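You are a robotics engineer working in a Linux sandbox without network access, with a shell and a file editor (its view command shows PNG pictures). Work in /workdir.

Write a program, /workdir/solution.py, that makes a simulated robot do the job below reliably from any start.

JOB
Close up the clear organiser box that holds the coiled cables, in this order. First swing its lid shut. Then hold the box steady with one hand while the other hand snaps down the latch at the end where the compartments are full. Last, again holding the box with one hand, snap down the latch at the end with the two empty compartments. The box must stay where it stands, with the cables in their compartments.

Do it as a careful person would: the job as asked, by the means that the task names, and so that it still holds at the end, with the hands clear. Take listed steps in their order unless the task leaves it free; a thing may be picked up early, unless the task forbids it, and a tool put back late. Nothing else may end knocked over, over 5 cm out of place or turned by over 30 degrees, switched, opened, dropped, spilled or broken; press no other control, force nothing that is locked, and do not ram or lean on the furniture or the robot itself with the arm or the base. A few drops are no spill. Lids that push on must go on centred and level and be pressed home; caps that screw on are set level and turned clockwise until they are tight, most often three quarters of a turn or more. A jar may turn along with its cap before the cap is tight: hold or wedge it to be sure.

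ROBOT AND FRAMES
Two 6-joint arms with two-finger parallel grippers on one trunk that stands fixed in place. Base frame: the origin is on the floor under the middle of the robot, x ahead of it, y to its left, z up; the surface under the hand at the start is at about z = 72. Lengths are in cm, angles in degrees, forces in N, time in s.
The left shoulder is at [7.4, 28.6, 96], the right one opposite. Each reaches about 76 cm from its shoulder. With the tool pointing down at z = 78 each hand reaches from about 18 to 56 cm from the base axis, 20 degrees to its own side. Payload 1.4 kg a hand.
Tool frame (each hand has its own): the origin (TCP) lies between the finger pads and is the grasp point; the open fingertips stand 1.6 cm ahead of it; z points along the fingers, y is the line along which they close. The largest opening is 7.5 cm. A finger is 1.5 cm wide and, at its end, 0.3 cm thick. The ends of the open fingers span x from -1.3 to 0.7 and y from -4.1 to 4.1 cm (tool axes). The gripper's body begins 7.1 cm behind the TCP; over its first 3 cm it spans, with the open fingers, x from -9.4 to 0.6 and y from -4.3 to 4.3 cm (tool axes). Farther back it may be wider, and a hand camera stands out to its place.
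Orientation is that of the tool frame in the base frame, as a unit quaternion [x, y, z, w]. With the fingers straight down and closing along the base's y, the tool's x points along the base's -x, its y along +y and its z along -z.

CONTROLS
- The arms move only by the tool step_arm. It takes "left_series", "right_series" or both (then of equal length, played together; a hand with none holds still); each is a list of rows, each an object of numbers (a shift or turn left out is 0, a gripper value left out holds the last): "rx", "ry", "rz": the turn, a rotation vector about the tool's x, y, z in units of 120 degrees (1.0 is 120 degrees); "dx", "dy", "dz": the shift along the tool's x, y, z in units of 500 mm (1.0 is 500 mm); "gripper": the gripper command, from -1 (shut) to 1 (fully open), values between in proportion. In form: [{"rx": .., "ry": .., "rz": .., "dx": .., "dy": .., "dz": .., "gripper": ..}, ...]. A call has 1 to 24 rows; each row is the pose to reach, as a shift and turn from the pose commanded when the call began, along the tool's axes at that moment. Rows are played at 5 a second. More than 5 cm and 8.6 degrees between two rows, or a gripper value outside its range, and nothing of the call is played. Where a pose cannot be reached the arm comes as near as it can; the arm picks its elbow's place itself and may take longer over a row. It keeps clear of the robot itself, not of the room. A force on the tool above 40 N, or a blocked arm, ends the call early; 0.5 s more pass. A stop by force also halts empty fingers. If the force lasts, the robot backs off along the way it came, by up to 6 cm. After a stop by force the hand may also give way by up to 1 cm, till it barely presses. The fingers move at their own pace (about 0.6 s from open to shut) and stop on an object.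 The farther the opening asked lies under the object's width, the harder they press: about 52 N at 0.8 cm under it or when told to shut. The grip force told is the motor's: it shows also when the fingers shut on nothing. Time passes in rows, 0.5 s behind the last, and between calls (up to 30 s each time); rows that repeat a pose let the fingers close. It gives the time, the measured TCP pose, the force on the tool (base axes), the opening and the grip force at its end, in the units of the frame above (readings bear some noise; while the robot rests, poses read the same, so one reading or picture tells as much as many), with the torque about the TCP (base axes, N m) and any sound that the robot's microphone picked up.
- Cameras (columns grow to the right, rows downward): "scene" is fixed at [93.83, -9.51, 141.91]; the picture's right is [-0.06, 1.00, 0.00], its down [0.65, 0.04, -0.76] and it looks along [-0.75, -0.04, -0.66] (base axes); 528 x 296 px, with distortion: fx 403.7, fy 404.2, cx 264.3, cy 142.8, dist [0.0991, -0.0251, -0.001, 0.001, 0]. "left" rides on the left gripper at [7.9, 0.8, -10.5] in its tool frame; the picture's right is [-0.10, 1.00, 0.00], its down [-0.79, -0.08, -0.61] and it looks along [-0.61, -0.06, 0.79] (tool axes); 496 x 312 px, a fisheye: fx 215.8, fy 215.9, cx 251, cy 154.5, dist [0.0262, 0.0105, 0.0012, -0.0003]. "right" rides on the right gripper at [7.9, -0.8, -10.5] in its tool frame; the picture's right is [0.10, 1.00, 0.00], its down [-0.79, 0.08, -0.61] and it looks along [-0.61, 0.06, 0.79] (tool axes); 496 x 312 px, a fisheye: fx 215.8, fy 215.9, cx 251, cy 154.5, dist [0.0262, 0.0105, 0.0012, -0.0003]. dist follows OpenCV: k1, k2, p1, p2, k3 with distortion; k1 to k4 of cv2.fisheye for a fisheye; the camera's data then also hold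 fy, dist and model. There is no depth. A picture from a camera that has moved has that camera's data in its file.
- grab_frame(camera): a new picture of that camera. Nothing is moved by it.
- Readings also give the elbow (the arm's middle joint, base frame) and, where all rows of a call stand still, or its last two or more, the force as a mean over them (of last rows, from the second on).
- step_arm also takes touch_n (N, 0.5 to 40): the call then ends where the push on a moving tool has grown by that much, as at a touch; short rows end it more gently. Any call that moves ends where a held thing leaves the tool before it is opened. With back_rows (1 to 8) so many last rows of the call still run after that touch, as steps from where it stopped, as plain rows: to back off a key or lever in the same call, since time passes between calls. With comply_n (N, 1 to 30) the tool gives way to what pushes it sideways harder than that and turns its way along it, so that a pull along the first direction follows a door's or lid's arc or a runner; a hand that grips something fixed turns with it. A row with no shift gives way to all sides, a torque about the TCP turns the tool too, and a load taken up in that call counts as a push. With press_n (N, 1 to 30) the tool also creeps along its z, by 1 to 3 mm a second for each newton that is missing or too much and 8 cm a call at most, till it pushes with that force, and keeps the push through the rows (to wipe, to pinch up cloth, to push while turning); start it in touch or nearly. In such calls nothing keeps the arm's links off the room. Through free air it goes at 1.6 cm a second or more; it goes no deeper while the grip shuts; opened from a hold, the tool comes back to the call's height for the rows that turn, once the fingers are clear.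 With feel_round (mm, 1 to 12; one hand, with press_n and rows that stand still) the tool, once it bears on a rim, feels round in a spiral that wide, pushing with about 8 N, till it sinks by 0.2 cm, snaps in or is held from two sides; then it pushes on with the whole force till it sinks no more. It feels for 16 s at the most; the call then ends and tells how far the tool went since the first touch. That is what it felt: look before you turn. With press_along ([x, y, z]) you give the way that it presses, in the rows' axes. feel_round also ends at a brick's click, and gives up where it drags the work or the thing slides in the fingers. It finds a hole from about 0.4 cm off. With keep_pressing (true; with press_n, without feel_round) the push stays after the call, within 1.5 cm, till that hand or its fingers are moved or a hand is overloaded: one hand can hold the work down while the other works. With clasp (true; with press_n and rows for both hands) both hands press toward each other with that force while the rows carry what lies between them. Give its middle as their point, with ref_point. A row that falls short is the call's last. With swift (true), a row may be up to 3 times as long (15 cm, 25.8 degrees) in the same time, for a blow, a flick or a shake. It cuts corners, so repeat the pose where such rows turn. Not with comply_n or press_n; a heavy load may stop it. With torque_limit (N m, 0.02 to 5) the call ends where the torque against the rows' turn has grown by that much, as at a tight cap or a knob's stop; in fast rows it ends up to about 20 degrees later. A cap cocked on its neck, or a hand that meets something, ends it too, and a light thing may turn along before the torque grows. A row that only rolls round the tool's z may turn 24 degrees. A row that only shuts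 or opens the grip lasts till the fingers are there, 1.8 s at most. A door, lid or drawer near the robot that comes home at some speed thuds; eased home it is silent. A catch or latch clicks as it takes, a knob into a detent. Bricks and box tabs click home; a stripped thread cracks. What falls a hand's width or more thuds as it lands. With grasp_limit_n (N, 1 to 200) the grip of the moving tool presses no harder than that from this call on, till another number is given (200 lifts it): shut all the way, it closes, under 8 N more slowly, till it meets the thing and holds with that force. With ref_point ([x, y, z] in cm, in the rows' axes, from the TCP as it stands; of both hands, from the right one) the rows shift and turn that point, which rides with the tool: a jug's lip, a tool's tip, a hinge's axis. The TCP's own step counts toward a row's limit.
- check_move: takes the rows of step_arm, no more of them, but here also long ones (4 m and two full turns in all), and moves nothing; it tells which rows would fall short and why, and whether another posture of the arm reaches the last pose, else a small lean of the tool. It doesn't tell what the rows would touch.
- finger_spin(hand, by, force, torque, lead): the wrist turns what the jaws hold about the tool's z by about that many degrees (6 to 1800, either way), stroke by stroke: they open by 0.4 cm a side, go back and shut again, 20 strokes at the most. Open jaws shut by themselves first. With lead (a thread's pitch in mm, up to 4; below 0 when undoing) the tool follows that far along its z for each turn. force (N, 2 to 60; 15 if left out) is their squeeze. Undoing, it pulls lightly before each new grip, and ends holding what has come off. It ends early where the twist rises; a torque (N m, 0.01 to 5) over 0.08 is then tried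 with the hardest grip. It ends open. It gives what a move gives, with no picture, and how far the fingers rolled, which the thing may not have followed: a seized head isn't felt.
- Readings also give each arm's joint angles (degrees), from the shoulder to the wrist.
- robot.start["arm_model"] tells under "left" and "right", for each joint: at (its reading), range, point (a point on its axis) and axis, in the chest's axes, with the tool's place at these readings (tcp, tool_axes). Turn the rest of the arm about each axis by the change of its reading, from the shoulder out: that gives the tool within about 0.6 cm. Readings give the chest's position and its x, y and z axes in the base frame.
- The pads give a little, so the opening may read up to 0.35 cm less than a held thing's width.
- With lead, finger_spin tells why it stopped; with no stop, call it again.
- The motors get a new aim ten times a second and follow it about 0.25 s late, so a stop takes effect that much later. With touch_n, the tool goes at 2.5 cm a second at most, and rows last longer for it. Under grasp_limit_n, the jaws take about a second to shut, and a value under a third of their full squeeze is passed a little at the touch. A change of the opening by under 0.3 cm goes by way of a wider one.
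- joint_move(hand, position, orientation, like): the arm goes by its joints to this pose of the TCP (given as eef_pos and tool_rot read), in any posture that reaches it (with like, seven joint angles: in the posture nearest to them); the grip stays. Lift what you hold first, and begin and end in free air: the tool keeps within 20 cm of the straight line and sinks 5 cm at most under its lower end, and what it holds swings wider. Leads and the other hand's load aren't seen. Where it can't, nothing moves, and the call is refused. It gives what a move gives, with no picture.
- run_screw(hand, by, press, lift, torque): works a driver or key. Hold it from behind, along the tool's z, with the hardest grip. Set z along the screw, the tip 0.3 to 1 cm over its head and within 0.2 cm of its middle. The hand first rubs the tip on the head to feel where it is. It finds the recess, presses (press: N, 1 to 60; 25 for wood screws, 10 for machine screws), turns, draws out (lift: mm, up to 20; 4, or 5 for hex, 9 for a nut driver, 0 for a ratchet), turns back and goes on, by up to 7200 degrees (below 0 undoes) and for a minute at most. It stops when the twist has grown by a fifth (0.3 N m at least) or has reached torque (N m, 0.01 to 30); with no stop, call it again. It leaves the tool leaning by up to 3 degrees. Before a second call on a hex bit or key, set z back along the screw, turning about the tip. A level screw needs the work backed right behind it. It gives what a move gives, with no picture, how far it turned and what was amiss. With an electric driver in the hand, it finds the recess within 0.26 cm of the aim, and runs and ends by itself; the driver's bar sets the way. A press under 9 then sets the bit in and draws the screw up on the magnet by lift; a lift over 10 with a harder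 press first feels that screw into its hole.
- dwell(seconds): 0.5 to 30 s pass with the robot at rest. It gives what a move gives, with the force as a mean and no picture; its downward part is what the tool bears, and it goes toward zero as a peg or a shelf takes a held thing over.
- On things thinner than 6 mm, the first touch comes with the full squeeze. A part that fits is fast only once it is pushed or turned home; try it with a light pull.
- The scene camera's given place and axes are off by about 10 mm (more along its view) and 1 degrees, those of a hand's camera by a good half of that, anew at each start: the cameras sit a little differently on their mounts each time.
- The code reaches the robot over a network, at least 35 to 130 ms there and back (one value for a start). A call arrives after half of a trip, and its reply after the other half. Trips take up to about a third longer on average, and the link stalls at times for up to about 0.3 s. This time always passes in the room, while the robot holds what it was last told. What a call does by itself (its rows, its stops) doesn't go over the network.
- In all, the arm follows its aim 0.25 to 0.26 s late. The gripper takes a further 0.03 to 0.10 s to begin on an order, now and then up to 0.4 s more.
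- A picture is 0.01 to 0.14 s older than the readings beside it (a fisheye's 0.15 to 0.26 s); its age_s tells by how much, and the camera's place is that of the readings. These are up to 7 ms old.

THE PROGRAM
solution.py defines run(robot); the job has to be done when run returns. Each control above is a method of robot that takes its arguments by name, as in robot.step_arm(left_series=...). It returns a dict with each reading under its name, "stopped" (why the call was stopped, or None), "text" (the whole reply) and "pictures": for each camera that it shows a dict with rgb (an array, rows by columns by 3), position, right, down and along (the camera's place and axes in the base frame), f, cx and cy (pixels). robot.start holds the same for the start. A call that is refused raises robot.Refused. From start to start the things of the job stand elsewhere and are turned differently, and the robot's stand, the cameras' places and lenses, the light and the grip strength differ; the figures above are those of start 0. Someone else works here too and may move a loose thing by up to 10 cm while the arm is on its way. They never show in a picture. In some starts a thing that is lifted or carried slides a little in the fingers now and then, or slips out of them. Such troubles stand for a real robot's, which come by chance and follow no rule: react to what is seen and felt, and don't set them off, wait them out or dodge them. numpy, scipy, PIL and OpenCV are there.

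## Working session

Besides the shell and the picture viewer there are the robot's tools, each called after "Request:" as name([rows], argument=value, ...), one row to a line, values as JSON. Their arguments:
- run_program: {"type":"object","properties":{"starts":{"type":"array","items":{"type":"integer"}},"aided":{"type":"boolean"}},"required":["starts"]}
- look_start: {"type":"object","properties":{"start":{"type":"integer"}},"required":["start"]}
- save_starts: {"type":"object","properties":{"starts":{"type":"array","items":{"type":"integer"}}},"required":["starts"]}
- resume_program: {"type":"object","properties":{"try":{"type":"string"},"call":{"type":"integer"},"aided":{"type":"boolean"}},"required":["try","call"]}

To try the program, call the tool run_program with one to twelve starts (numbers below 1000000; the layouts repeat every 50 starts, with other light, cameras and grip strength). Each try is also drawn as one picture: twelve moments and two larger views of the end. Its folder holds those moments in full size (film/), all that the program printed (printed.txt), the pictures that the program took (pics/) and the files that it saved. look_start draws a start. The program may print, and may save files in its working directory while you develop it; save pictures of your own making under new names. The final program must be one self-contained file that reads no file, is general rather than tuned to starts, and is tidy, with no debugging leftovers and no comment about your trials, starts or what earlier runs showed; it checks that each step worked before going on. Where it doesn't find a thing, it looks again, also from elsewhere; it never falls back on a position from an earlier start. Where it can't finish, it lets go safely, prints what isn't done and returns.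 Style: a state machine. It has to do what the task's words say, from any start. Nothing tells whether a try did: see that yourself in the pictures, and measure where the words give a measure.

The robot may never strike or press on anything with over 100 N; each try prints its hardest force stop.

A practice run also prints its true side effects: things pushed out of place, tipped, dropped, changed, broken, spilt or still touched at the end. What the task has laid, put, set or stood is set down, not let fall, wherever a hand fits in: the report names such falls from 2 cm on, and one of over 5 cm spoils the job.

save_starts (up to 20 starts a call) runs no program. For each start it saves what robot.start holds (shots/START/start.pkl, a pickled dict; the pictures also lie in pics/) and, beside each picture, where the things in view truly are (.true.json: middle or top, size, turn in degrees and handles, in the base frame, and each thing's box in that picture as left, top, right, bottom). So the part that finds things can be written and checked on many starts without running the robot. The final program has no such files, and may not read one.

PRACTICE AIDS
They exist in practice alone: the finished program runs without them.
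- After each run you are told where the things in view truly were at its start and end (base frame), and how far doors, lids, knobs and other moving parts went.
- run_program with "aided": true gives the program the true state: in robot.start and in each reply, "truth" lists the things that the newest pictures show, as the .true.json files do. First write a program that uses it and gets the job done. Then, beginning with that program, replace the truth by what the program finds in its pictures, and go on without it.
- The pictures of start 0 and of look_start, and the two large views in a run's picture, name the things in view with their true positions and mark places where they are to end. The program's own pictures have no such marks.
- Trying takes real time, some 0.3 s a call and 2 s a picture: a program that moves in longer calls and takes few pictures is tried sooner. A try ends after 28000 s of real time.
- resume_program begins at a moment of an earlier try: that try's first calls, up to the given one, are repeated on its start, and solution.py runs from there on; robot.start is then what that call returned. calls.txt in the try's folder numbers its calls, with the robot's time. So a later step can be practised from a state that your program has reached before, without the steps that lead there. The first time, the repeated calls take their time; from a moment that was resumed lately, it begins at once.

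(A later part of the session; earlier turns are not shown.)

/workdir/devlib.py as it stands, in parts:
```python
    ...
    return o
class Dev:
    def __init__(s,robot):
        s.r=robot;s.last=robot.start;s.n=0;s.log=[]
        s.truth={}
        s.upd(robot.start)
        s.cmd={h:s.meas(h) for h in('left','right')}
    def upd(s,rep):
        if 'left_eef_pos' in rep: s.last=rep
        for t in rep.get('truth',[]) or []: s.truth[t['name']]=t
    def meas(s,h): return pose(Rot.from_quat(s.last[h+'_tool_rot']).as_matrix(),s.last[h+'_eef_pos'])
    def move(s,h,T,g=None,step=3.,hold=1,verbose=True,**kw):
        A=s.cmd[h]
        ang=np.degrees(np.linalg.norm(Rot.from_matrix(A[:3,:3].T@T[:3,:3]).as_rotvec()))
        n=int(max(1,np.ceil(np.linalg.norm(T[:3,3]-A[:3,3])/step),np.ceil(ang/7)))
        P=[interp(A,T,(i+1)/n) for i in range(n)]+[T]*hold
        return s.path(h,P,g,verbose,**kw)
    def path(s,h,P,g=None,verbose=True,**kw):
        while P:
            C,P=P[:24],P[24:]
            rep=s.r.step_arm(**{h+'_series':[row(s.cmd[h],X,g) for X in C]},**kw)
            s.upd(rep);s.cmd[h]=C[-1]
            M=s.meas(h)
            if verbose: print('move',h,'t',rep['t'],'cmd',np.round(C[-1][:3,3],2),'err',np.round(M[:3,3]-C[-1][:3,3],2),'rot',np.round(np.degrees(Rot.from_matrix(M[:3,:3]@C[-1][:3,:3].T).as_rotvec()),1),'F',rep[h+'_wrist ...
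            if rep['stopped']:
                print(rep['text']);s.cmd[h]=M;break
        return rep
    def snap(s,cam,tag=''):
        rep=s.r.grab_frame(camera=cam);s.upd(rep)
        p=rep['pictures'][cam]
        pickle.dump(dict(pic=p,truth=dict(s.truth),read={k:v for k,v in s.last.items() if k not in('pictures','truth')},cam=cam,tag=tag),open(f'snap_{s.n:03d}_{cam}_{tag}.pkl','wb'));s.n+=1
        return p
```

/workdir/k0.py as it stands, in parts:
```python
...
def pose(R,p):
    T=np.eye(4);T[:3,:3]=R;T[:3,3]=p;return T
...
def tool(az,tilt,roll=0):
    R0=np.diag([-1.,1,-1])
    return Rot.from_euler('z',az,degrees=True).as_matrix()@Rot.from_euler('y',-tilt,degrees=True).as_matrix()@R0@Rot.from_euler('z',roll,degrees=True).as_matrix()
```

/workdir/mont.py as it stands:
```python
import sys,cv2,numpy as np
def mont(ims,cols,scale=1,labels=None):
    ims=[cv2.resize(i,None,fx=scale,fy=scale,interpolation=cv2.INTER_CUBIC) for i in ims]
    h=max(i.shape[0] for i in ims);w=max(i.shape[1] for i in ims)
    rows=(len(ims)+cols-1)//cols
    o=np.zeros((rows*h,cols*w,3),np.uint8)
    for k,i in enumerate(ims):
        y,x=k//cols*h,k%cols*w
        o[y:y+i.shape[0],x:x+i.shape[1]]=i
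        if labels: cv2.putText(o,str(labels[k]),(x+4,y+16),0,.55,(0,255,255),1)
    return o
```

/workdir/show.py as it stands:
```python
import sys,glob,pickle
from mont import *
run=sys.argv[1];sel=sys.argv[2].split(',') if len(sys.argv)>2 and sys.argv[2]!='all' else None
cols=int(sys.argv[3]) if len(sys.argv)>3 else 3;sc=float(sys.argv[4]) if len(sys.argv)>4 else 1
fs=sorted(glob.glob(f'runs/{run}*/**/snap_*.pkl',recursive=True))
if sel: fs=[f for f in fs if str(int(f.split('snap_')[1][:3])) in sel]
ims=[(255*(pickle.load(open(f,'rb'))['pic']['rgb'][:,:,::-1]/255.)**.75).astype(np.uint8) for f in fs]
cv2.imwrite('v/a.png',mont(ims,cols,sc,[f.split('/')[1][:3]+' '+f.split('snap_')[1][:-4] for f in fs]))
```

View /workdir/v/a.png

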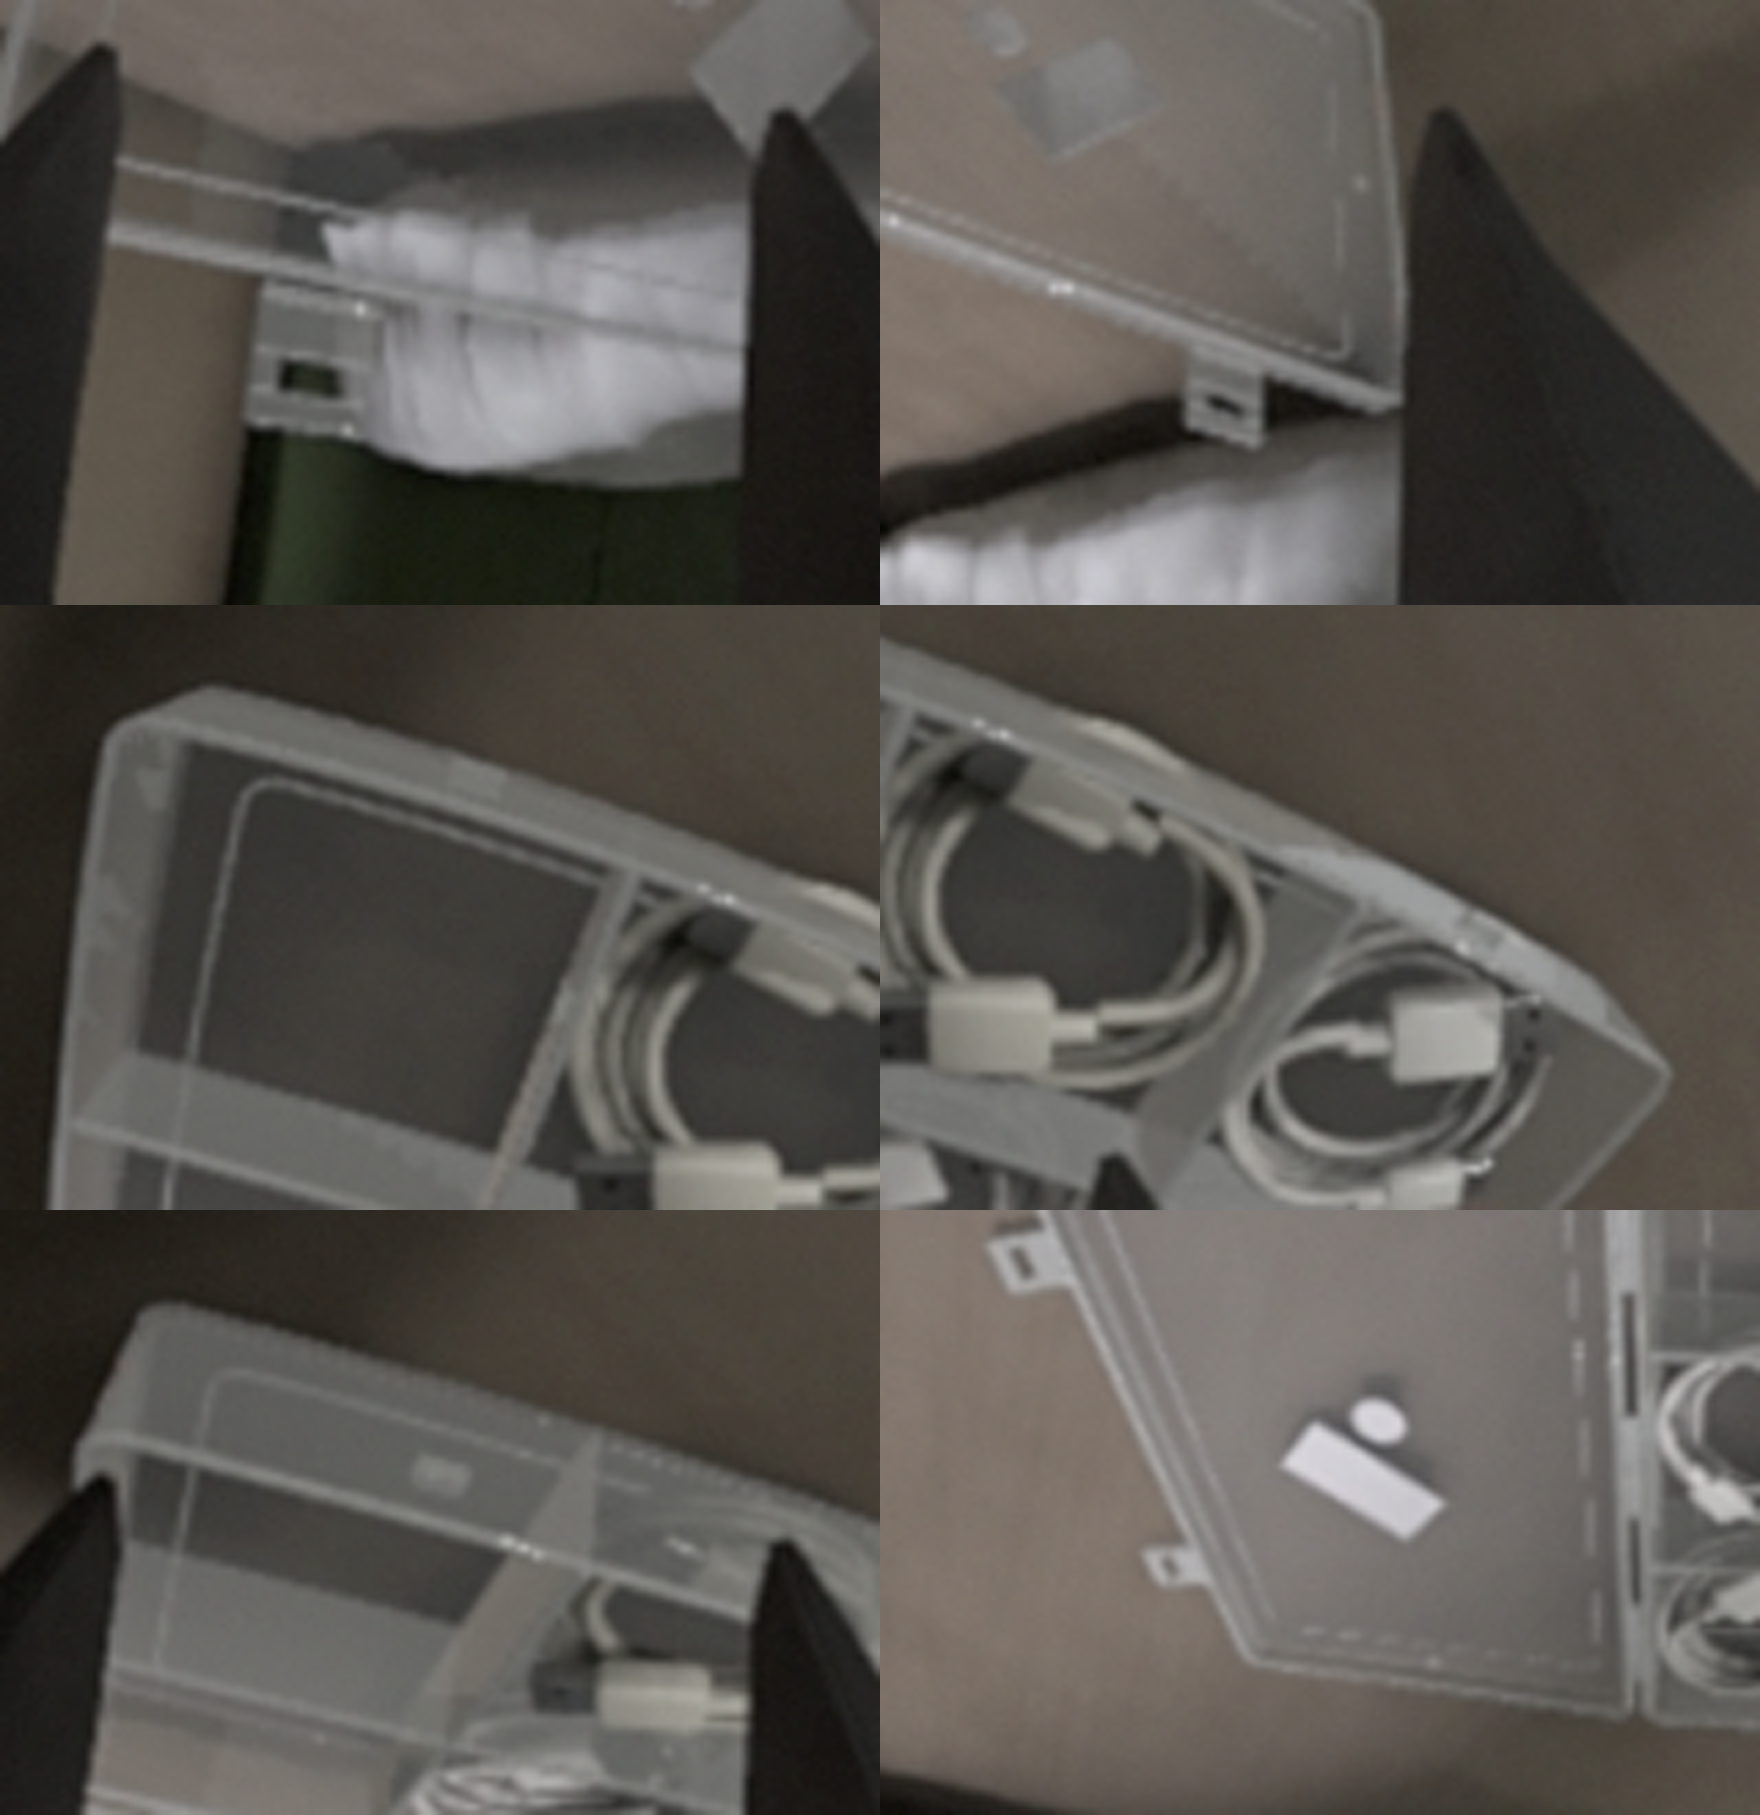

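```bash
cd /workdir; cat > ex2.py <<'E'
def run(robot):
    d=Dev(robot)
    b=d.truth['clear organiser box'];l=d.truth['organiser box lid']
    c=np.array(b['centre']);c[2]=72
    az=b['yaw']+90
    Rb=Rot.from_euler('z',az,degrees=True).as_matrix()
    def W(x,y,z): return c+Rb@np.array([x,y,z])
    def tip(R,p): return pose(R,p-R@np.array([-.3,0,1.6]))
    def st(): print('   ',{n[:12]:(t.get('now'),t['centre']) for n,t in d.truth.items() if 'organiser' in n})
    h='right'
    d.move(h,pose(tool(0,40),[42,-12,104]),g=-1)
    d.move('left',pose(tool(-75,35),[35,6,104]),g=1)
    d.snap('left','side');d.snap('right','shut');d.snap('scene','s')
    d.move(h,pose(tool(-30,40),[42,-10,104]),g=-1)
    d.snap('left','side')
    d.move('left',pose(tool(0,20),[36,14,100]),g=1)
    R=tool(az+15,30)
    d.move(h,tip(R,W(10,0,21)))
    d.snap(h,'a')
    d.move(h,tip(R,W(10,0,13.5)))
    d.snap(h,'b');st()
    for a in range(95,5,-10):
        r=11.5;t=np.radians(a)
        d.move(h,tip(R,W(6.85-r*np.cos(t)+np.sin(t)*.8,0,2.7+r*np.sin(t)+np.cos(t)*.8)),step=1.2)
        if a in(75,55,35):d.snap('scene',str(a))
        print(a);st()
    d.snap(h,'c');st()
    d.move(h,tip(tool(az,20),W(0,0,10)));d.snap(h,'d');st()
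    d.move(h,tip(tool(az,40),W(-7,-5.5,8)));d.snap(h,'d');st()
    d.move(h,tip(tool(az,40),W(-7.3,-5.5,4.5)));d.snap(h,'d');st()
    d.snap('scene','z')
E
cat k0.py devlib.py ex2.py > solution.py
```

```text
(no output)
```

Request:
run_program(starts=[0], aided=true)

```text
start 0: the program ran to its end; ended at 31 s after 32 calls; force stops 0; side effects: none; picture: runs/004_start0/film.png
truly, at the start (base frame, cm): organiser box lid middle [53.7, -16.9, 81.3], turned to 86.3 degrees (shut 0.0, open 200.0); clear organiser box middle [46.9, -15.1, 73.3], turned -105.0 degrees; coiled ivory cable small plug middle [41.5, -14.5, 73.6], turned 160.0 degrees; coiled ivory cable wide plug middle [45.6, -15.2, 73.5], turned -172.0 degrees; coiled ivory cable middle [44.0, -14.1, 72.7]; back middle coiled white cable wide plug middle [48.7, -16.1, 73.4], turned 26.0 degrees; back middle coiled white cable middle [50.3, -16.2, 72.7]; front left coiled white cable wide plug middle [44.4, -7.4, 73.4], turned 17.0 degrees; back middle coiled white cable small plug middle [51.7, -14.3, 73.5], turned 29.0 degrees; front left coiled white cable middle [45.9, -8.1, 72.7]; back left coiled white cable wide plug middle [51.6, -11.0, 73.4], turned 113.0 degrees; front left coiled white cable small plug middle [47.8, -6.5, 73.4], turned 17.0 degrees; back left coiled white cable small plug middle [50.7, -7.5, 73.5], turned 111.0 degrees; back left coiled white cable middle [52.1, -9.2, 72.7]; right bench drawer middle [24.5, -31.3, 59.3], slid to 0.0 (shut 0.0, open 36.0)
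truly, at the end (base frame, cm): organiser box lid middle [47.1, -15.2, 75.3], turned to -0.0 degrees (shut 0.0, open 200.0); clear organiser box middle [46.9, -15.1, 73.3], turned -105.0 degrees; left organiser box latch middle [41.4, -7.9, 75.0], turned to 88.0 degrees (shut 0.0, open 110.0); right organiser box latch middle [38.5, -18.7, 75.0], turned to 88.0 degrees (shut 0.0, open 110.0); coiled ivory cable small plug middle [41.5, -14.5, 73.6], turned 160.0 degrees; coiled ivory cable middle [44.0, -14.1, 72.7]; coiled ivory cable wide plug middle [45.6, -15.2, 73.5], turned -172.0 degrees; back middle coiled white cable wide plug middle [48.7, -16.1, 73.4], turned 26.0 degrees; front left coiled white cable wide plug middle [44.4, -7.4, 73.4], turned 18.0 degrees; back middle coiled white cable middle [50.3, -16.2, 72.7]; front left coiled white cable middle [45.9, -8.1, 72.7]; back middle coiled white cable small plug middle [51.7, -14.3, 73.5], turned 29.0 degrees; front left coiled white cable small plug middle [47.8, -6.5, 73.4], turned 17.0 degrees; back left coiled white cable wide plug middle [51.6, -11.0, 73.4], turned 113.0 degrees; back left coiled white cable small plug middle [50.7, -7.5, 73.5], turned 111.0 degrees; back left coiled white cable middle [52.1, -9.2, 72.7]
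truly, parts that move: organiser box lid turns from 0 (shut) to 200 (open) degrees: 86.3 at the start, -0 to 86.3 on the way, -0 at the end; right bench drawer slides from 0 (shut) to 360 (open) mm: 0 at the start, 0 to 0 on the way, 0 at the end; left organiser box latch turns from 0 (shut) to 110 (open) degrees: 88 at the start, 88 to 88 on the way, 88 at the end; right organiser box latch turns from 0 (shut) to 110 (open) degrees: 88 at the start, 88 to 88 on the way, 88 at the end
': (None, [46.9, -15.1, 73.3]), 'left organis': (88.0, [41.4, -7.9, 75.0]), 'right organi': (88.0, [38.5, -18.7, 75.0])}
move right t 22.3 cmd [ 45.15 -14.91  84.63] err [-0.09 -0.11 -0.42] rot [-0.2  0.9  0.3] F [4.9, 1.1, -1.1] w 0.0 stop None  []
45
    {'organiser bo': (-0.0, [47.1, -15.2, 75.3]), 'clear organi': (None, [46.9, -15.1, 73.3]), 'left organis': (88.0, [41.4, -7.9, 75.0]), 'right organi': (88.0, [38.5, -18.7, 75.0])}
move right t 23.5 cmd [ 43.8  -14.55  83.19] err [-0.16 -0.1  -0.44] rot [-0.3  0.9  0.3] F [3.8, 2.2, -1.2] w 0.0 stop None  []
35
    {'organiser bo': (-0.0, [47.1, -15.2, 75.3]), 'clear organi': (None, [46.9, -15.1, 73.3]), 'left organis': (88.0, [41.4, -7.9, 75.0]), 'right organi': (88.0, [38.5, -18.7, 75.0])}
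move right t 24.9 cmd [ 42.72 -14.26  81.52] err [-0.01 -0.04 -0.04] rot [0.1 0.3 0.3] F [5.4, 1.0, -1.0] w 0.0 stop None  []
25
    {'organiser bo': (-0.0, [47.1, -15.2, 75.3]), 'clear organi': (None, [46.9, -15.1, 73.3]), 'left organis': (88.0, [41.4, -7.9, 75.0]), 'right organi': (88.0, [38.5, -18.7, 75.0])}
move right t 26.1 cmd [ 41.93 -14.05  79.68] err [0.24 0.03 0.33] rot [ 0.3 -0.4  0.2] F [0.8, -0.6, 1.6] w 0.0 stop None  []
15
    {'organiser bo': (-0.0, [47.1, -15.2, 75.3]), 'clear organi': (None, [46.9, -15.1, 73.3]), 'left organis': (88.0, [41.4, -7.9, 75.0]), 'right organi': (88.0, [38.5, -18.7, 75.0])}
    {'organiser bo': (-0.0, [47.1, -15.2, 75.3]), 'clear organi': (None, [46.9, -15.1, 73.3]), 'left organis': (88.0, [41.4, -7.9, 75.0]), 'right organi': (88.0, [38.5, -18.7, 75.0])}
move right t 27.6 cmd [ 46.1  -14.89  83.4 ] err [-0.1   0.03  0.11] rot [-0.4 -0.3  0.4] F [-5.5, -2.1, 0.4] w 0.0 stop None  []
    {'organiser bo': (-0.0, [47.1, -15.2, 75.3]), 'clear organi': (None, [46.9, -15.1, 73.3]), 'left organis': (88.0, [41.4, -7.9, 75.0]), 'right organi': (88.0, [38.5, -18.7, 75.0])}
move right t 29.4 cmd [ 37.5  -18.28  81.03] err [-0.12  0.08 -0.24] rot [-0.2  0.9  0.1] F [2.7, 0.8, 0.4] w 0.0 stop None  []
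    {'organiser bo': (-0.0, [47.1, -15.2, 75.3]), 'clear organi': (None, [46.9, -15.1, 73.3]), 'left organis': (88.0, [41.4, -7.9, 75.0]), 'right organi': (88.0, [38.5, -18.7, 75.0])}
move right t 30.7 cmd [ 37.21 -18.2   77.53] err [0.27 0.17 0.35] rot [ 0.3 -0.   0.1] F [-0.6, -0.8, 1.4] w 0.0 stop None  []
    {'organiser bo': (-0.0, [47.1, -15.2, 75.3]), 'clear organi': (None, [46.9, -15.1, 73.3]), 'left organis': (88.0, [41.4, -7.9, 75.0]), 'right organi': (88.0, [38.5, -18.7, 75.0])}
```

```bash
cd /workdir; head -22 runs/004*/printed.txt | cut -c1-220; python3 show.py 004 all 4 1
```

```text
move right t 2.1 cmd [ 42. -12. 104.] err [ 0.03 -0.26 -0.06] rot [-0.3  0.5  0.1] F [1.8, 0.4, 0.8] w 0.0 stop None  []
move left t 5.6 cmd [ 35.   6. 104.] err [ 0.   -0.11 -0.22] rot [0.4 0.6 0.1] F [4.5, -5.4, 4.8] w 7.51 stop None  []
move right t 7.7 cmd [ 42. -10. 104.] err [ 0.   -0.2   0.02] rot [0.2 0.2 0.2] F [-2.1, -3.8, -3.6] w 0.0 stop None  []
move left t 10.8 cmd [ 36.  14. 100.] err [-0.26 -0.22 -0.01] rot [-0.2 -0.2 -0.6] F [-2.0, 0.6, -0.6] w 7.51 stop None  []
move right t 13.1 cmd [ 55.5  -17.69  94.24] err [-0.26  0.01  0.28] rot [-0.  -0.4 -0.4] F [-5.5, -1.4, -0.7] w 0.0 stop None  []
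move right t 14.6 cmd [ 55.5  -17.69  86.74] err [0.07 0.13 0.78] rot [ 0.1 -0.7 -0.2] F [1.6, 0.6, 1.1] w 0.0 stop None  []
    {'organiser bo': (86.3, [53.7, -16.9, 81.3]), 'clear organi': (None, [46.9, -15.1, 73.3]), 'left organis': (88.0, [54.4, -11.3, 88.7]), 'right organi': (88.0, [51.5, -22.1, 88.7])}
move right t 15.9 cmd [ 54.19 -17.34  87.32] err [-0.15 -0.33 -0.74] rot [-0.5  1.  -0. ] F [4.1, 0.8, 0.1] w 0.0 stop None  []
95
    {'organiser bo': (81.6, [53.2, -16.8, 81.3]), 'clear organi': (None, [46.9, -15.1, 73.3]), 'left organis': (88.0, [53.3, -11.0, 88.6]), 'right organi': (88.0, [50.4, -21.8, 88.6])}
move right t 17.1 cmd [ 52.26 -16.82  87.46] err [-0.1  -0.14 -0.59] rot [-0.1  0.9  0.2] F [6.0, 0.9, -1.5] w 0.0 stop None  []
85
    {'organiser bo': (1.0, [47.1, -15.2, 75.5]), 'clear organi': (None, [46.9, -15.1, 73.3]), 'left organis': (88.0, [41.4, -7.9, 75.3]), 'right organi': (88.0, [38.5, -18.7, 75.3])}
move right t 18.4 cmd [ 50.33 -16.3   87.25] err [-0.08 -0.18 -0.49] rot [-0.1  0.8  0.3] F [5.1, 0.4, -0.5] w 0.0 stop None  []
75
    {'organiser bo': (-0.0, [47.1, -15.2, 75.3]), 'clear organi': (None, [46.9, -15.1, 73.3]), 'left organis': (88.0, [41.4, -7.9, 75.0]), 'right organi': (88.0, [38.5, -18.7, 75.0])}
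move right t 19.7 cmd [ 48.46 -15.8   86.7 ] err [-0.06 -0.14 -0.47] rot [-0.2  0.9  0.3] F [4.8, 0.7, -0.2] w 0.0 stop None  []
65
    {'organiser bo': (-0.0, [47.1, -15.2, 75.3]), 'clear organi': (None, [46.9, -15.1, 73.3]), 'left organis': (88.0, [41.4, -7.9, 75.0]), 'right organi': (88.0, [38.5, -18.7, 75.0])}
move right t 20.9 cmd [ 46.72 -15.34  85.81] err [-0.2  -0.21 -0.47] rot [-0.2  0.9  0.3] F [4.4, 0.9, 0.1] w 0.0 stop None  []
55
    {'organiser bo': (-0.0, [47.1, -15.2, 75.3]), 'clear organi': (None, [46.9, -15.1, 73.3]), 'left organis': (88.0, [41.4, -7.9, 75.0]), 'right organi': (88.0, [38.5, -18.7, 75.0])}
```

View /workdir/v/a.png

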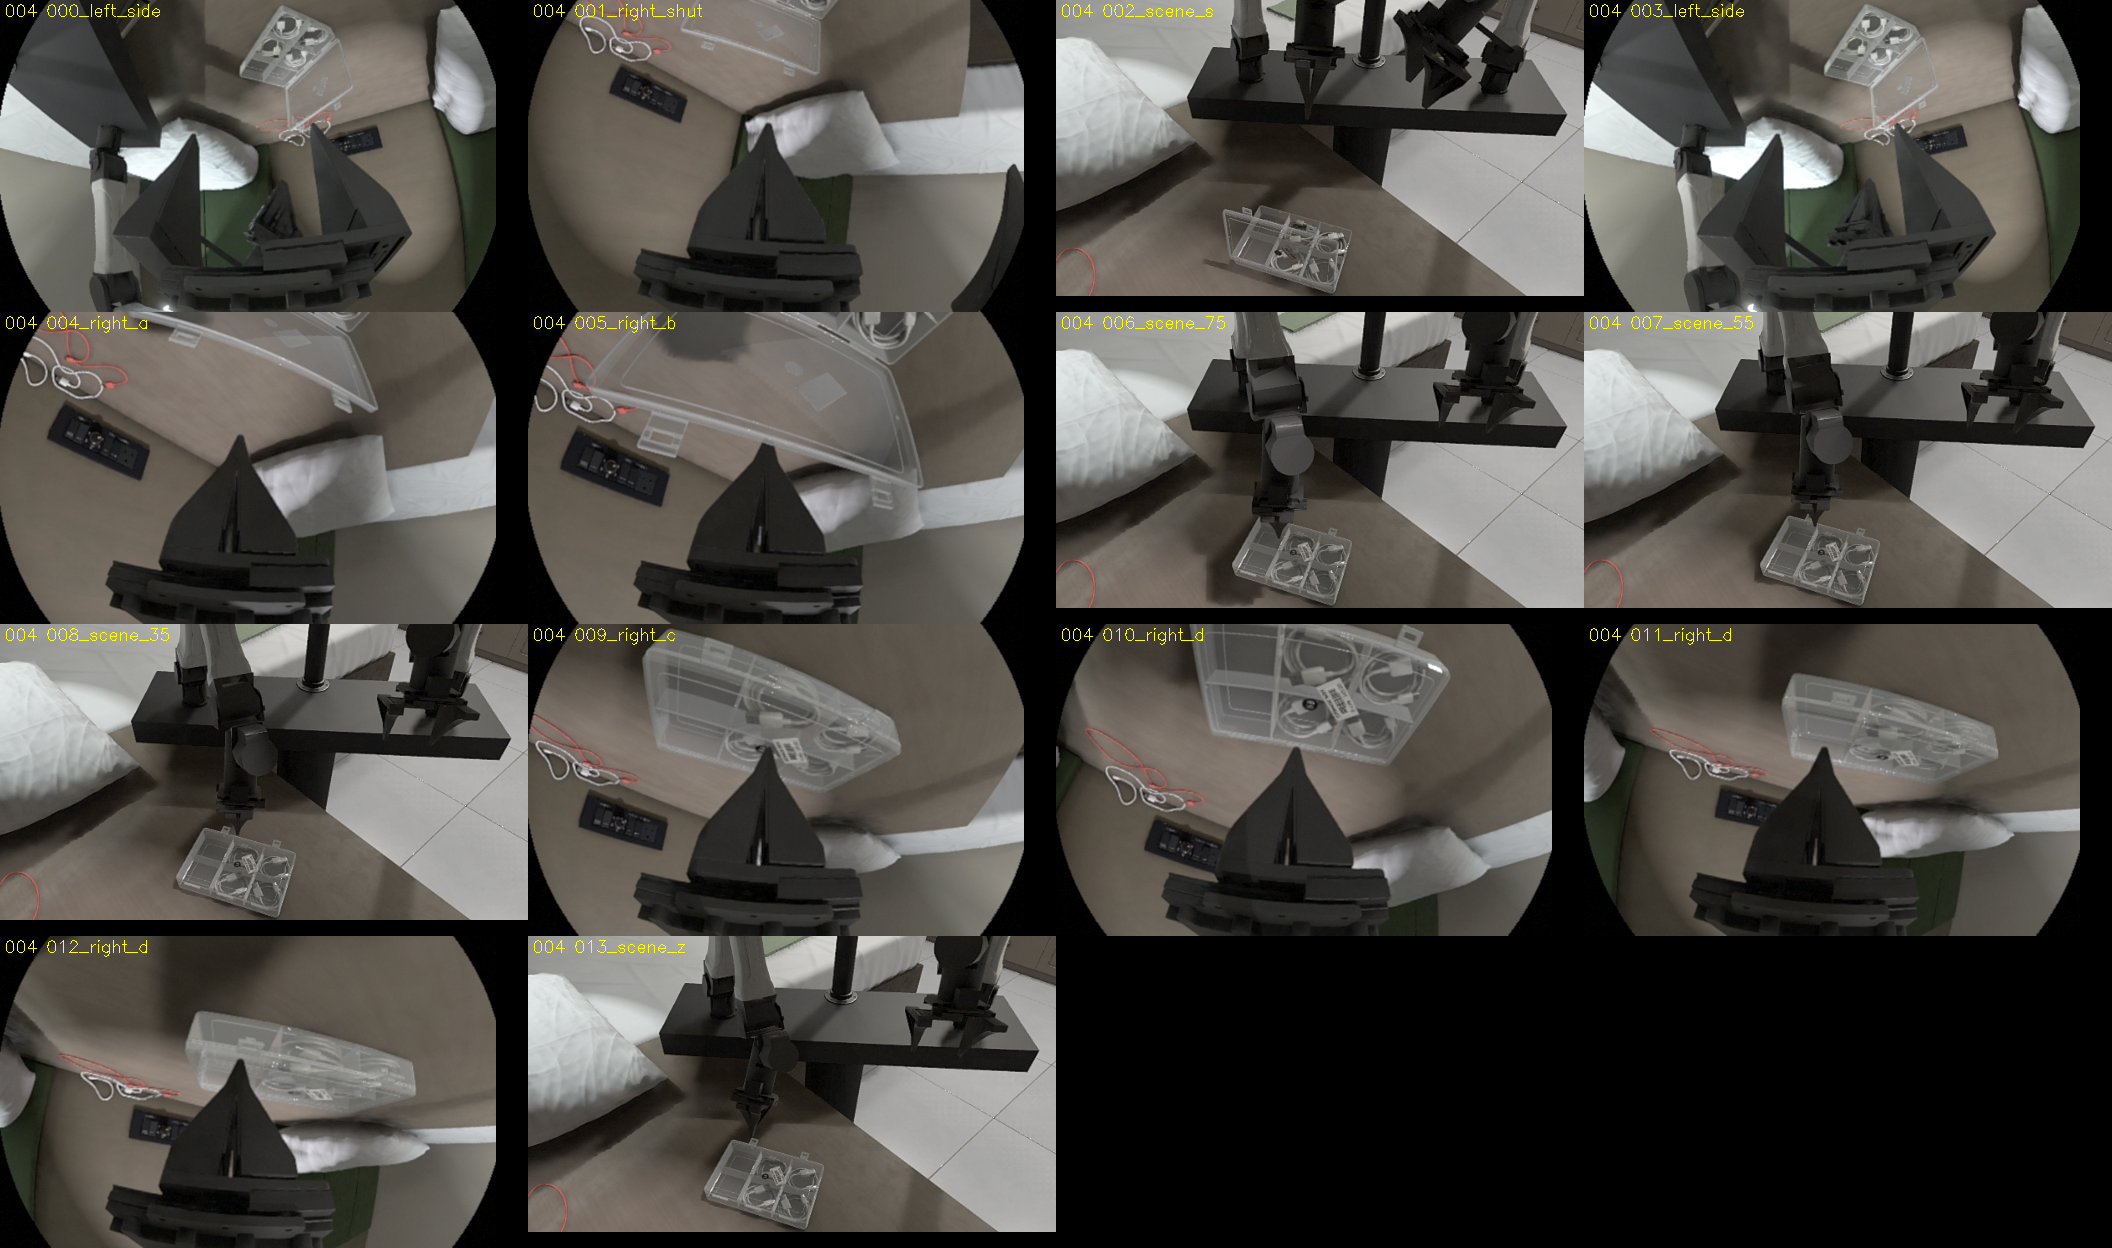

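```bash
cd /workdir; python3 - <<'E'
import re
s=open('devlib.py').read()
s=s.replace("rep.get('sound',''),list(rep.get('pictures',{})))","extra(rep))")
s=s.replace("class Dev:","""def extra(rep):
    return [l for l in rep['text'].split('\\n') if not l.startswith(('left_','right_','chest','t:','right joints','left joints'))]
class Dev:""")
open('devlib.py','w').write(s)
E
cat > ex3.py <<'E'
def run(robot):
    d=Dev(robot)
    b=d.truth['clear organiser box'];l=d.truth['organiser box lid']
    c=np.array(b['centre']);c[2]=72
    az=b['yaw']+90
    Rb=Rot.from_euler('z',az,degrees=True).as_matrix()
    def W(x,y,z): return c+Rb@np.array([x,y,z])
    def tip(R,p): return pose(R,p-R@np.array([-.3,0,1.6]))
    def st(): 
        T=d.truth
        print('   ',[T[n].get('now') for n in T if 'organiser' in n and 'now' in T[n]],T['clear organiser box']['centre'],T['clear organiser box']['yaw'],'tips',[np.round(Rb.T@((d.meas(h)@[-.3,0,1.6,1])[:3]-c),2) for h in('left','right')])
    h='right'
    R=tool(az+15,30)
    d.move(h,tip(R,W(10,0,21)),g=-1)
    d.move(h,tip(R,W(10,0,13.)))
    d.move(h,tip(R,W(4,0,13.)),step=.7,hold=5);st()
    R=tool(az,40)
    d.move(h,tip(R,W(-7.3,-5.55,8)));st()
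    RL=tool(az-15,25)
    d.move('left',tip(RL,W(-1,5,8)),g=-1);st()
    d.snap('left','hov')
    d.move('left',tip(RL,W(-1,5,1)),step=.5,touch_n=5);st()
    rep=robot.step_arm(left_series=[{}]*8,press_n=15,press_along=list(d.cmd['left'][:3,:3].T@[0,0,-1.]),keep_pressing=True);d.upd(rep);print(rep['text']);st()
    d.snap(h,'a');d.snap('left','a');d.snap('scene','a')
    for u,z in [(-7.4,4),(-7.4,3),(-7.4,2.5),(-7.4,2),(-7.4,1.5),(-7.1,1.5),(-6.8,1.5),(-6.5,1.5),(-6.2,1.5),(-5.9,1.5),(-5.6,1.5),(-5.3,1.5),(-5,1.5)]:
        d.move(h,tip(R,W(u,-5.55,z)),hold=2);st()
        if (u,z) in[(-7.4,4),(-7.4,1.5),(-6.2,1.5),(-5,1.5)]: d.snap(h,'p');d.snap('left','p')
    d.move(h,tip(R,W(-9,-5.55,2)));st();d.snap(h,'e')
    d.move(h,tip(R,W(-9,-5.55,7)));st();d.snap(h,'e')
    d.snap('scene','z')
E
cat k0.py devlib.py ex3.py > solution.py
```

```text
(no output)
```

Request:
run_program(starts=[0], aided=true)

```text
start 0: the program ran to its end; ended at 37 s after 37 calls; force stops 0; side effects: cable box lid is still touched; picture: runs/005_start0/film.png
truly, at the start (base frame, cm): organiser box lid middle [53.7, -16.9, 81.3], turned to 86.3 degrees (shut 0.0, open 200.0); clear organiser box middle [46.9, -15.1, 73.3], turned -105.0 degrees; coiled ivory cable small plug middle [41.5, -14.5, 73.6], turned 160.0 degrees; coiled ivory cable wide plug middle [45.6, -15.2, 73.5], turned -172.0 degrees; coiled ivory cable middle [44.0, -14.1, 72.7]; back middle coiled white cable wide plug middle [48.7, -16.1, 73.4], turned 26.0 degrees; back middle coiled white cable middle [50.3, -16.2, 72.7]; front left coiled white cable wide plug middle [44.4, -7.4, 73.4], turned 17.0 degrees; back middle coiled white cable small plug middle [51.7, -14.3, 73.5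], turned 29.0 degrees; front left coiled white cable middle [45.9, -8.1, 72.7]; back left coiled white cable wide plug middle [51.6, -11.0, 73.4], turned 113.0 degrees; front left coiled white cable small plug middle [47.8, -6.5, 73.4], turned 17.0 degrees; back left coiled white cable small plug middle [50.7, -7.5, 73.5], turned 111.0 degrees; back left coiled white cable middle [52.1, -9.2, 72.7]; right bench drawer middle [24.5, -31.3, 59.3], slid to 0.0 (shut 0.0, open 36.0)
truly, at the end (base frame, cm): organiser box lid middle [48.4, -16.1, 75.3], turned to -0.0 degrees (shut 0.0, open 200.0); clear organiser box middle [48.2, -16.0, 73.3], turned -104.0 degrees; left organiser box latch middle [42.5, -8.9, 75.0], turned to 87.9 degrees (shut 0.0, open 110.0); right organiser box latch middle [40.4, -19.9, 74.4], turned to 16.0 degrees (shut 0.0, open 110.0); front left coiled white cable middle [47.0, -9.0, 72.7]; front left coiled white cable wide plug middle [45.5, -8.5, 73.4], turned 22.0 degrees; front left coiled white cable small plug middle [49.5, -7.6, 73.4], turned 4.0 degrees; back left coiled white cable small plug middle [51.8, -8.3, 73.5], turned 111.0 degrees; back left coiled white cable wide plug middle [52.8, -11.8, 73.4], turned 118.0 degrees; coiled ivory cable wide plug middle [46.9, -16.1, 73.4], turned -171.0 degrees; coiled ivory cable middle [45.2, -15.1, 72.7]; back left coiled white cable middle [53.2, -10.0, 72.7]; back middle coiled white cable wide plug middle [50.0, -17.0, 73.4], turned 29.0 degrees; coiled ivory cable small plug middle [42.8, -15.6, 73.4], turned 162.0 degrees; back middle coiled white cable small plug middle [53.3, -15.3, 73.4], turned 20.0 degrees; back middle coiled white cable middle [51.5, -17.0, 72.7]
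truly, parts that move: organiser box lid turns from 0 (shut) to 200 (open) degrees: 86.3 at the start, -0 to 86.3 on the way, -0 at the end; right bench drawer slides from 0 (shut) to 360 (open) mm: 0 at the start, 0 to 0 on the way, 0 at the end; fan speed dial turns from 0 (shut) to 240 (open) degrees: 0 at the start, 0 to 0 on the way, 0 at the end; left bench drawer slides from 0 (shut) to 360 (open) mm: 0 at the start, 0 to 0 on the way, 0 at the end; left organiser box latch turns from 0 (shut) to 110 (open) degrees: 88 at the start, 87.9 to 88 on the way, 87.9 at the end; right organiser box latch turns from 0 (shut) to 110 (open) degrees: 88 at the start, 15.6 to 88 on the way, 16 at the end
106.0 tips [array([0.26, 3.96, 4.15]), array([-7.37, -5.79,  1.37])]
move right t 24.8 cmd [ 37.39 -18.3   74.53] err [-0.29 -0.26 -0.15] rot [-0.3  0.7  0.2] F [-1.5, -0.7, 2.0] w 0.0 stop None []
    [-0.0, 88.0, 31.1] [47.5, -15.8, 73.3] -106.0 tips [array([0.27, 3.95, 4.15]), array([-7.32, -5.88,  1.33])]
move right t 26.0 cmd [ 37.68 -18.38  74.53] err [-0.37 -0.23 -0.28] rot [-0.4  0.7  0.3] F [-2.1, 0.1, 2.4] w 0.0 stop None []
    [-0.0, 88.0, 31.1] [47.6, -15.8, 73.3] -106.0 tips [array([0.28, 3.95, 4.15]), array([-7.11, -5.88,  1.2 ])]
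move right t 27.2 cmd [ 37.97 -18.45  74.53] err [-0.41 -0.23 -0.25] rot [-0.3  0.7  0.2] F [-2.5, -1.9, 1.1] w 0.0 stop None []
    [-0.0, 88.0, 27.5] [47.6, -15.8, 73.3] -106.0 tips [array([0.29, 3.94, 4.15]), array([-6.85, -5.88,  1.23])]
move right t 28.4 cmd [ 38.26 -18.53  74.53] err [-0.39 -0.24 -0.37] rot [-0.5  0.7  0.1] F [-2.8, -0.5, 2.5] w 0.0 stop None ['heard: click']
    [-0.0, 88.0, 15.8] [47.6, -15.8, 73.3] -106.0 tips [array([0.3 , 3.94, 4.15]), array([-6.52, -5.89,  1.11])]
move right t 29.9 cmd [ 38.55 -18.61  74.53] err [-0.53 -0.26 -0.38] rot [-0.5  1.   0.2] F [-2.9, -1.2, 3.2] w 0.0 stop None []
    [-0.0, 87.9, 15.9] [47.7, -15.9, 73.3] -105.0 tips [array([0.42, 3.9 , 4.17]), array([-6.36, -5.95,  1.1 ])]
move right t 31.1 cmd [ 38.84 -18.69  74.53] err [-0.65 -0.3  -0.38] rot [-0.6  1.2  0.3] F [-3.7, 1.0, 2.2] w 0.0 stop None []
    [-0.0, 87.9, 15.8] [47.8, -15.9, 73.3] -105.0 tips [array([0.52, 3.85, 4.16]), array([-6.17, -6.02,  1.1 ])]
move right t 32.3 cmd [ 39.13 -18.76  74.53] err [-0.62 -0.41 -0.38] rot [-0.8  1.2  0.2] F [-3.3, -0.5, 2.8] w 0.0 stop None []
    [-0.0, 87.9, 15.7] [48.1, -16.0, 73.3] -104.0 tips [array([0.66, 3.81, 4.16]), array([-5.81, -6.12,  1.1 ])]
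move right t 33.5 cmd [ 39.42 -18.84  74.53] err [-0.82 -0.38 -0.39] rot [-0.8  1.5  0.3] F [-4.3, -0.6, 2.8] w 0.0 stop None []
    [-0.0, 87.9, 15.6] [48.2, -16.0, 73.3] -104.0 tips [array([0.71, 3.8 , 4.16]), array([-5.71, -6.14,  1.08])]
move right t 35.0 cmd [ 35.55 -17.81  75.03] err [-0.18 -0.23 -0.46] rot [-0.4  1.2  0.6] F [2.3, 0.8, -2.0] w 0.0 stop None []
    [-0.0, 87.9, 16.0] [48.2, -16.0, 73.3] -104.0 tips [array([0.71, 3.8 , 4.16]), array([-9.14, -5.82,  1.51])]
move right t 36.3 cmd [ 35.55 -17.81  80.03] err [-0.48 -0.37 -0.76] rot [-0.6  1.6  0.7] F [0.5, -1.2, -3.0] w 0.0 stop None []
    [-0.0, 87.9, 16.0] [48.2, -16.0, 73.3] -104.0 tips [array([0.74, 3.81, 4.17]), array([-9.4 , -6.04,  6.21])]
```

```bash
cd /workdir; cat runs/005*/printed.txt | cut -c1-260 | grep -v -E '^(left|right)_(tool|elbow|joint|finger|grip)|chest'; python3 show.py 005 all 4 1
```

```text
move right t 2.6 cmd [ 55.5  -17.69  94.24] err [-0.09 -0.19  0.38] rot [0.1 0.1 0.4] F [-5.7, -2.0, -2.1] w 0.0 stop None []
move right t 4.0 cmd [ 55.5  -17.69  86.24] err [ 0.25 -0.08  0.67] rot [ 0.4 -0.5  0.3] F [-0.8, -0.1, 1.2] w 0.0 stop None []
move right t 7.5 cmd [ 49.7  -16.14  86.24] err [-0.04 -0.18 -0.44] rot [-0.3  0.9  0.3] F [4.6, 1.0, -0.3] w 0.0 stop None ['heard: thud']
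    [-0.0] [46.9, -15.1, 73.3] -105.0 tips [array([-24.21,  13.85,  28.36]), array([ 3.99, -0.2 , 12.55])]
move right t 9.3 cmd [ 37.2  -18.25  81.03] err [-0.05 -0.22 -0.37] rot [-0.3  0.8  0.4] F [3.3, 1.2, -1.8] w 0.0 stop None []
    [-0.0] [46.9, -15.1, 73.3] -105.0 tips [array([-24.22,  13.85,  28.36]), array([-7.3 , -5.78,  7.61])]
move left t 12.3 cmd [46.41 -9.54 81.32] err [-0.26  0.08  0.5 ] rot [-0.2  0.1 -0.1] F [-5.9, 6.1, 0.5] w 0.04 stop None []
    [-0.0] [46.9, -15.1, 73.3] -105.0 tips [array([-1.27,  5.  ,  8.5 ]), array([-7.31, -5.78,  7.61])]
move left t 14.2 cmd [46.41 -9.54 74.32] err [-0.02 -0.23  5.85] rot [-0.6 -0.3 -0. ] F [0.9, -0.5, -0.5] w 0.04 stop stopped in row 6 (left hand): the force on the tool changed by as much as was asked; the commanded pose now lies on the row's line, as far alo
t: 14.2
left_eef_pos: [46.39, -9.77, 80.17]
left_wrist_force: [0.9, -0.5, -0.5]
left_moment: [-0.02, 0.02, 0.01]
right_eef_pos: [37.14, -18.51, 80.63]
right_wrist_force: [-0.4, 0.1, 1.2]
right_moment: [0.0, -0.02, -0.05]
left joints allow a turn about the tool's z of: [20.0, -100.0]
stopped in row 6 (left hand): the force on the tool changed by as much as was asked; the commanded pose now lies on the row's line, as far along as the tool got
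    [-0.0, 88.0, 88.0] [46.9, -15.1, 73.3] -105.0 tips [array([-0.95,  4.76,  6.86]), array([-7.3 , -5.82,  7.58])]
t: 16.4
left_eef_pos: [46.79, -10.25, 77.48]
left_wrist_force: [-2.5, 1.7, 4.8]
left_mean force: [-0.61, 0.3, 3.59]
left_still pressing with: 15
left_moment: [0.09, 0.1, 0.03]
right_eef_pos: [37.14, -18.51, 80.63]
right_wrist_force: [0.3, -0.2, -0.6]
right_mean force: [0.32, -0.18, -0.4]
right_moment: [0.0, 0.02, -0.01]
left joints allow a turn about the tool's z of: [10.0, -100.0]
    [-0.0, 88.0, 88.0] [47.0, -15.2, 73.3] -105.0 tips [array([-0.4 ,  4.38,  4.19]), array([-7.3 , -5.82,  7.58])]
move right t 18.2 cmd [ 37.1  -18.22  77.03] err [ 0.02 -0.19 -0.02] rot [-0.1  0.4  0.4] F [0.0, -0.7, 2.0] w 0.0 stop None []
    [-0.0, 88.0, 88.0] [47.5, -15.7, 73.3] -106.0 tips [array([0.22, 3.98, 4.16]), array([-7.34, -5.72,  3.97])]
move right t 19.7 cmd [ 37.1  -18.22  76.03] err [ 0.04 -0.2  -0.05] rot [-0.1  0.6  0.4] F [0.8, -0.1, 1.4] w 0.0 stop None []
    [-0.0, 88.0, 65.0] [47.5, -15.8, 73.3] -106.0 tips [array([0.23, 3.98, 4.15]), array([-7.32, -5.73,  2.94])]
move right t 20.9 cmd [ 37.1  -18.22  75.53] err [ 0.03 -0.17 -0.07] rot [-0.1  0.6  0.4] F [-0.6, -0.5, 3.0] w 0.0 stop None []
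    [-0.0, 88.0, 52.7] [47.5, -15.8, 73.3] -106.0 tips [array([0.23, 3.97, 4.15]), array([-7.34, -5.7 ,  2.42])]
move right t 22.1 cmd [ 37.1  -18.22  75.03] err [ 0.08 -0.17 -0.04] rot [-0.1  0.4  0.3] F [0.2, 0.8, 2.4] w 0.0 stop None []
    [-0.0, 88.0, 38.2] [47.5, -15.8, 73.3] -106.0 tips [array([0.24, 3.96, 4.15]), array([-7.29, -5.69,  1.95])]
move right t 23.4 cmd [ 37.1  -18.22  74.53] err [-0.02 -0.24 -0.12] rot [-0.2  0.6  0.3] F [0.2, 0.0, 2.1] w 0.0 stop None []
    [-0.0, 88.0, 31.1] [47.5, -15.8, 73.3] -106.0 tips [array([0.26, 3.96, 4.15]), array([-7.37, -5.79,  1.37])]
move right t 24.8 cmd [ 37.39 -18.3   74.53] err [-0.29 -0.26 -0.15] rot [-0.3  0.7  0.2] F [-1.5, -0.7, 2.0] w 0.0 stop None []
    [-0.0, 88.0, 31.1] [47.5, -15.8, 73.3] -106.0 tips [array([0.27, 3.95, 4.15]), array([-7.32, -5.88,  1.33])]
move right t 26.0 cmd [ 37.68 -18.38  74.53] err [-0.37 -0.23 -0.28] rot [-0.4  0.7  0.3] F [-2.1, 0.1, 2.4] w 0.0 stop None []
    [-0.0, 88.0, 31.1] [47.6, -15.8, 73.3] -106.0 tips [array([0.28, 3.95, 4.15]), array([-7.11, -5.88,  1.2 ])]
move right t 27.2 cmd [ 37.97 -18.45  74.53] err [-0.41 -0.23 -0.25] rot [-0.3  0.7  0.2] F [-2.5, -1.9, 1.1] w 0.0 stop None []
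    [-0.0, 88.0, 27.5] [47.6, -15.8, 73.3] -106.0 tips [array([0.29, 3.94, 4.15]), array([-6.85, -5.88,  1.23])]
move right t 28.4 cmd [ 38.26 -18.53  74.53] err [-0.39 -0.24 -0.37] rot [-0.5  0.7  0.1] F [-2.8, -0.5, 2.5] w 0.0 stop None ['heard: click']
    [-0.0, 88.0, 15.8] [47.6, -15.8, 73.3] -106.0 tips [array([0.3 , 3.94, 4.15]), array([-6.52, -5.89,  1.11])]
move right t 29.9 cmd [ 38.55 -18.61  74.53] err [-0.53 -0.26 -0.38] rot [-0.5  1.   0.2] F [-2.9, -1.2, 3.2] w 0.0 stop None []
    [-0.0, 87.9, 15.9] [47.7, -15.9, 73.3] -105.0 tips [array([0.42, 3.9 , 4.17]), array([-6.36, -5.95,  1.1 ])]
move right t 31.1 cmd [ 38.84 -18.69  74.53] err [-0.65 -0.3  -0.38] rot [-0.6  1.2  0.3] F [-3.7, 1.0, 2.2] w 0.0 stop None []
    [-0.0, 87.9, 15.8] [47.8, -15.9, 73.3] -105.0 tips [array([0.52, 3.85, 4.16]), array([-6.17, -6.02,  1.1 ])]
move right t 32.3 cmd [ 39.13 -18.76  74.53] err [-0.62 -0.41 -0.38] rot [-0.8  1.2  0.2] F [-3.3, -0.5, 2.8] w 0.0 stop None []
    [-0.0, 87.9, 15.7] [48.1, -16.0, 73.3] -104.0 tips [array([0.66, 3.81, 4.16]), array([-5.81, -6.12,  1.1 ])]
move right t 33.5 cmd [ 39.42 -18.84  74.53] err [-0.82 -0.38 -0.39] rot [-0.8  1.5  0.3] F [-4.3, -0.6, 2.8] w 0.0 stop None []
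    [-0.0, 87.9, 15.6] [48.2, -16.0, 73.3] -104.0 tips [array([0.71, 3.8 , 4.16]), array([-5.71, -6.14,  1.08])]
move right t 35.0 cmd [ 35.55 -17.81  75.03] err [-0.18 -0.23 -0.46] rot [-0.4  1.2  0.6] F [2.3, 0.8, -2.0] w 0.0 stop None []
    [-0.0, 87.9, 16.0] [48.2, -16.0, 73.3] -104.0 tips [array([0.71, 3.8 , 4.16]), array([-9.14, -5.82,  1.51])]
move right t 36.3 cmd [ 35.55 -17.81  80.03] err [-0.48 -0.37 -0.76] rot [-0.6  1.6  0.7] F [0.5, -1.2, -3.0] w 0.0 stop None []
    [-0.0, 87.9, 16.0] [48.2, -16.0, 73.3] -104.0 tips [array([0.74, 3.81, 4.17]), array([-9.4 , -6.04,  6.21])]
```

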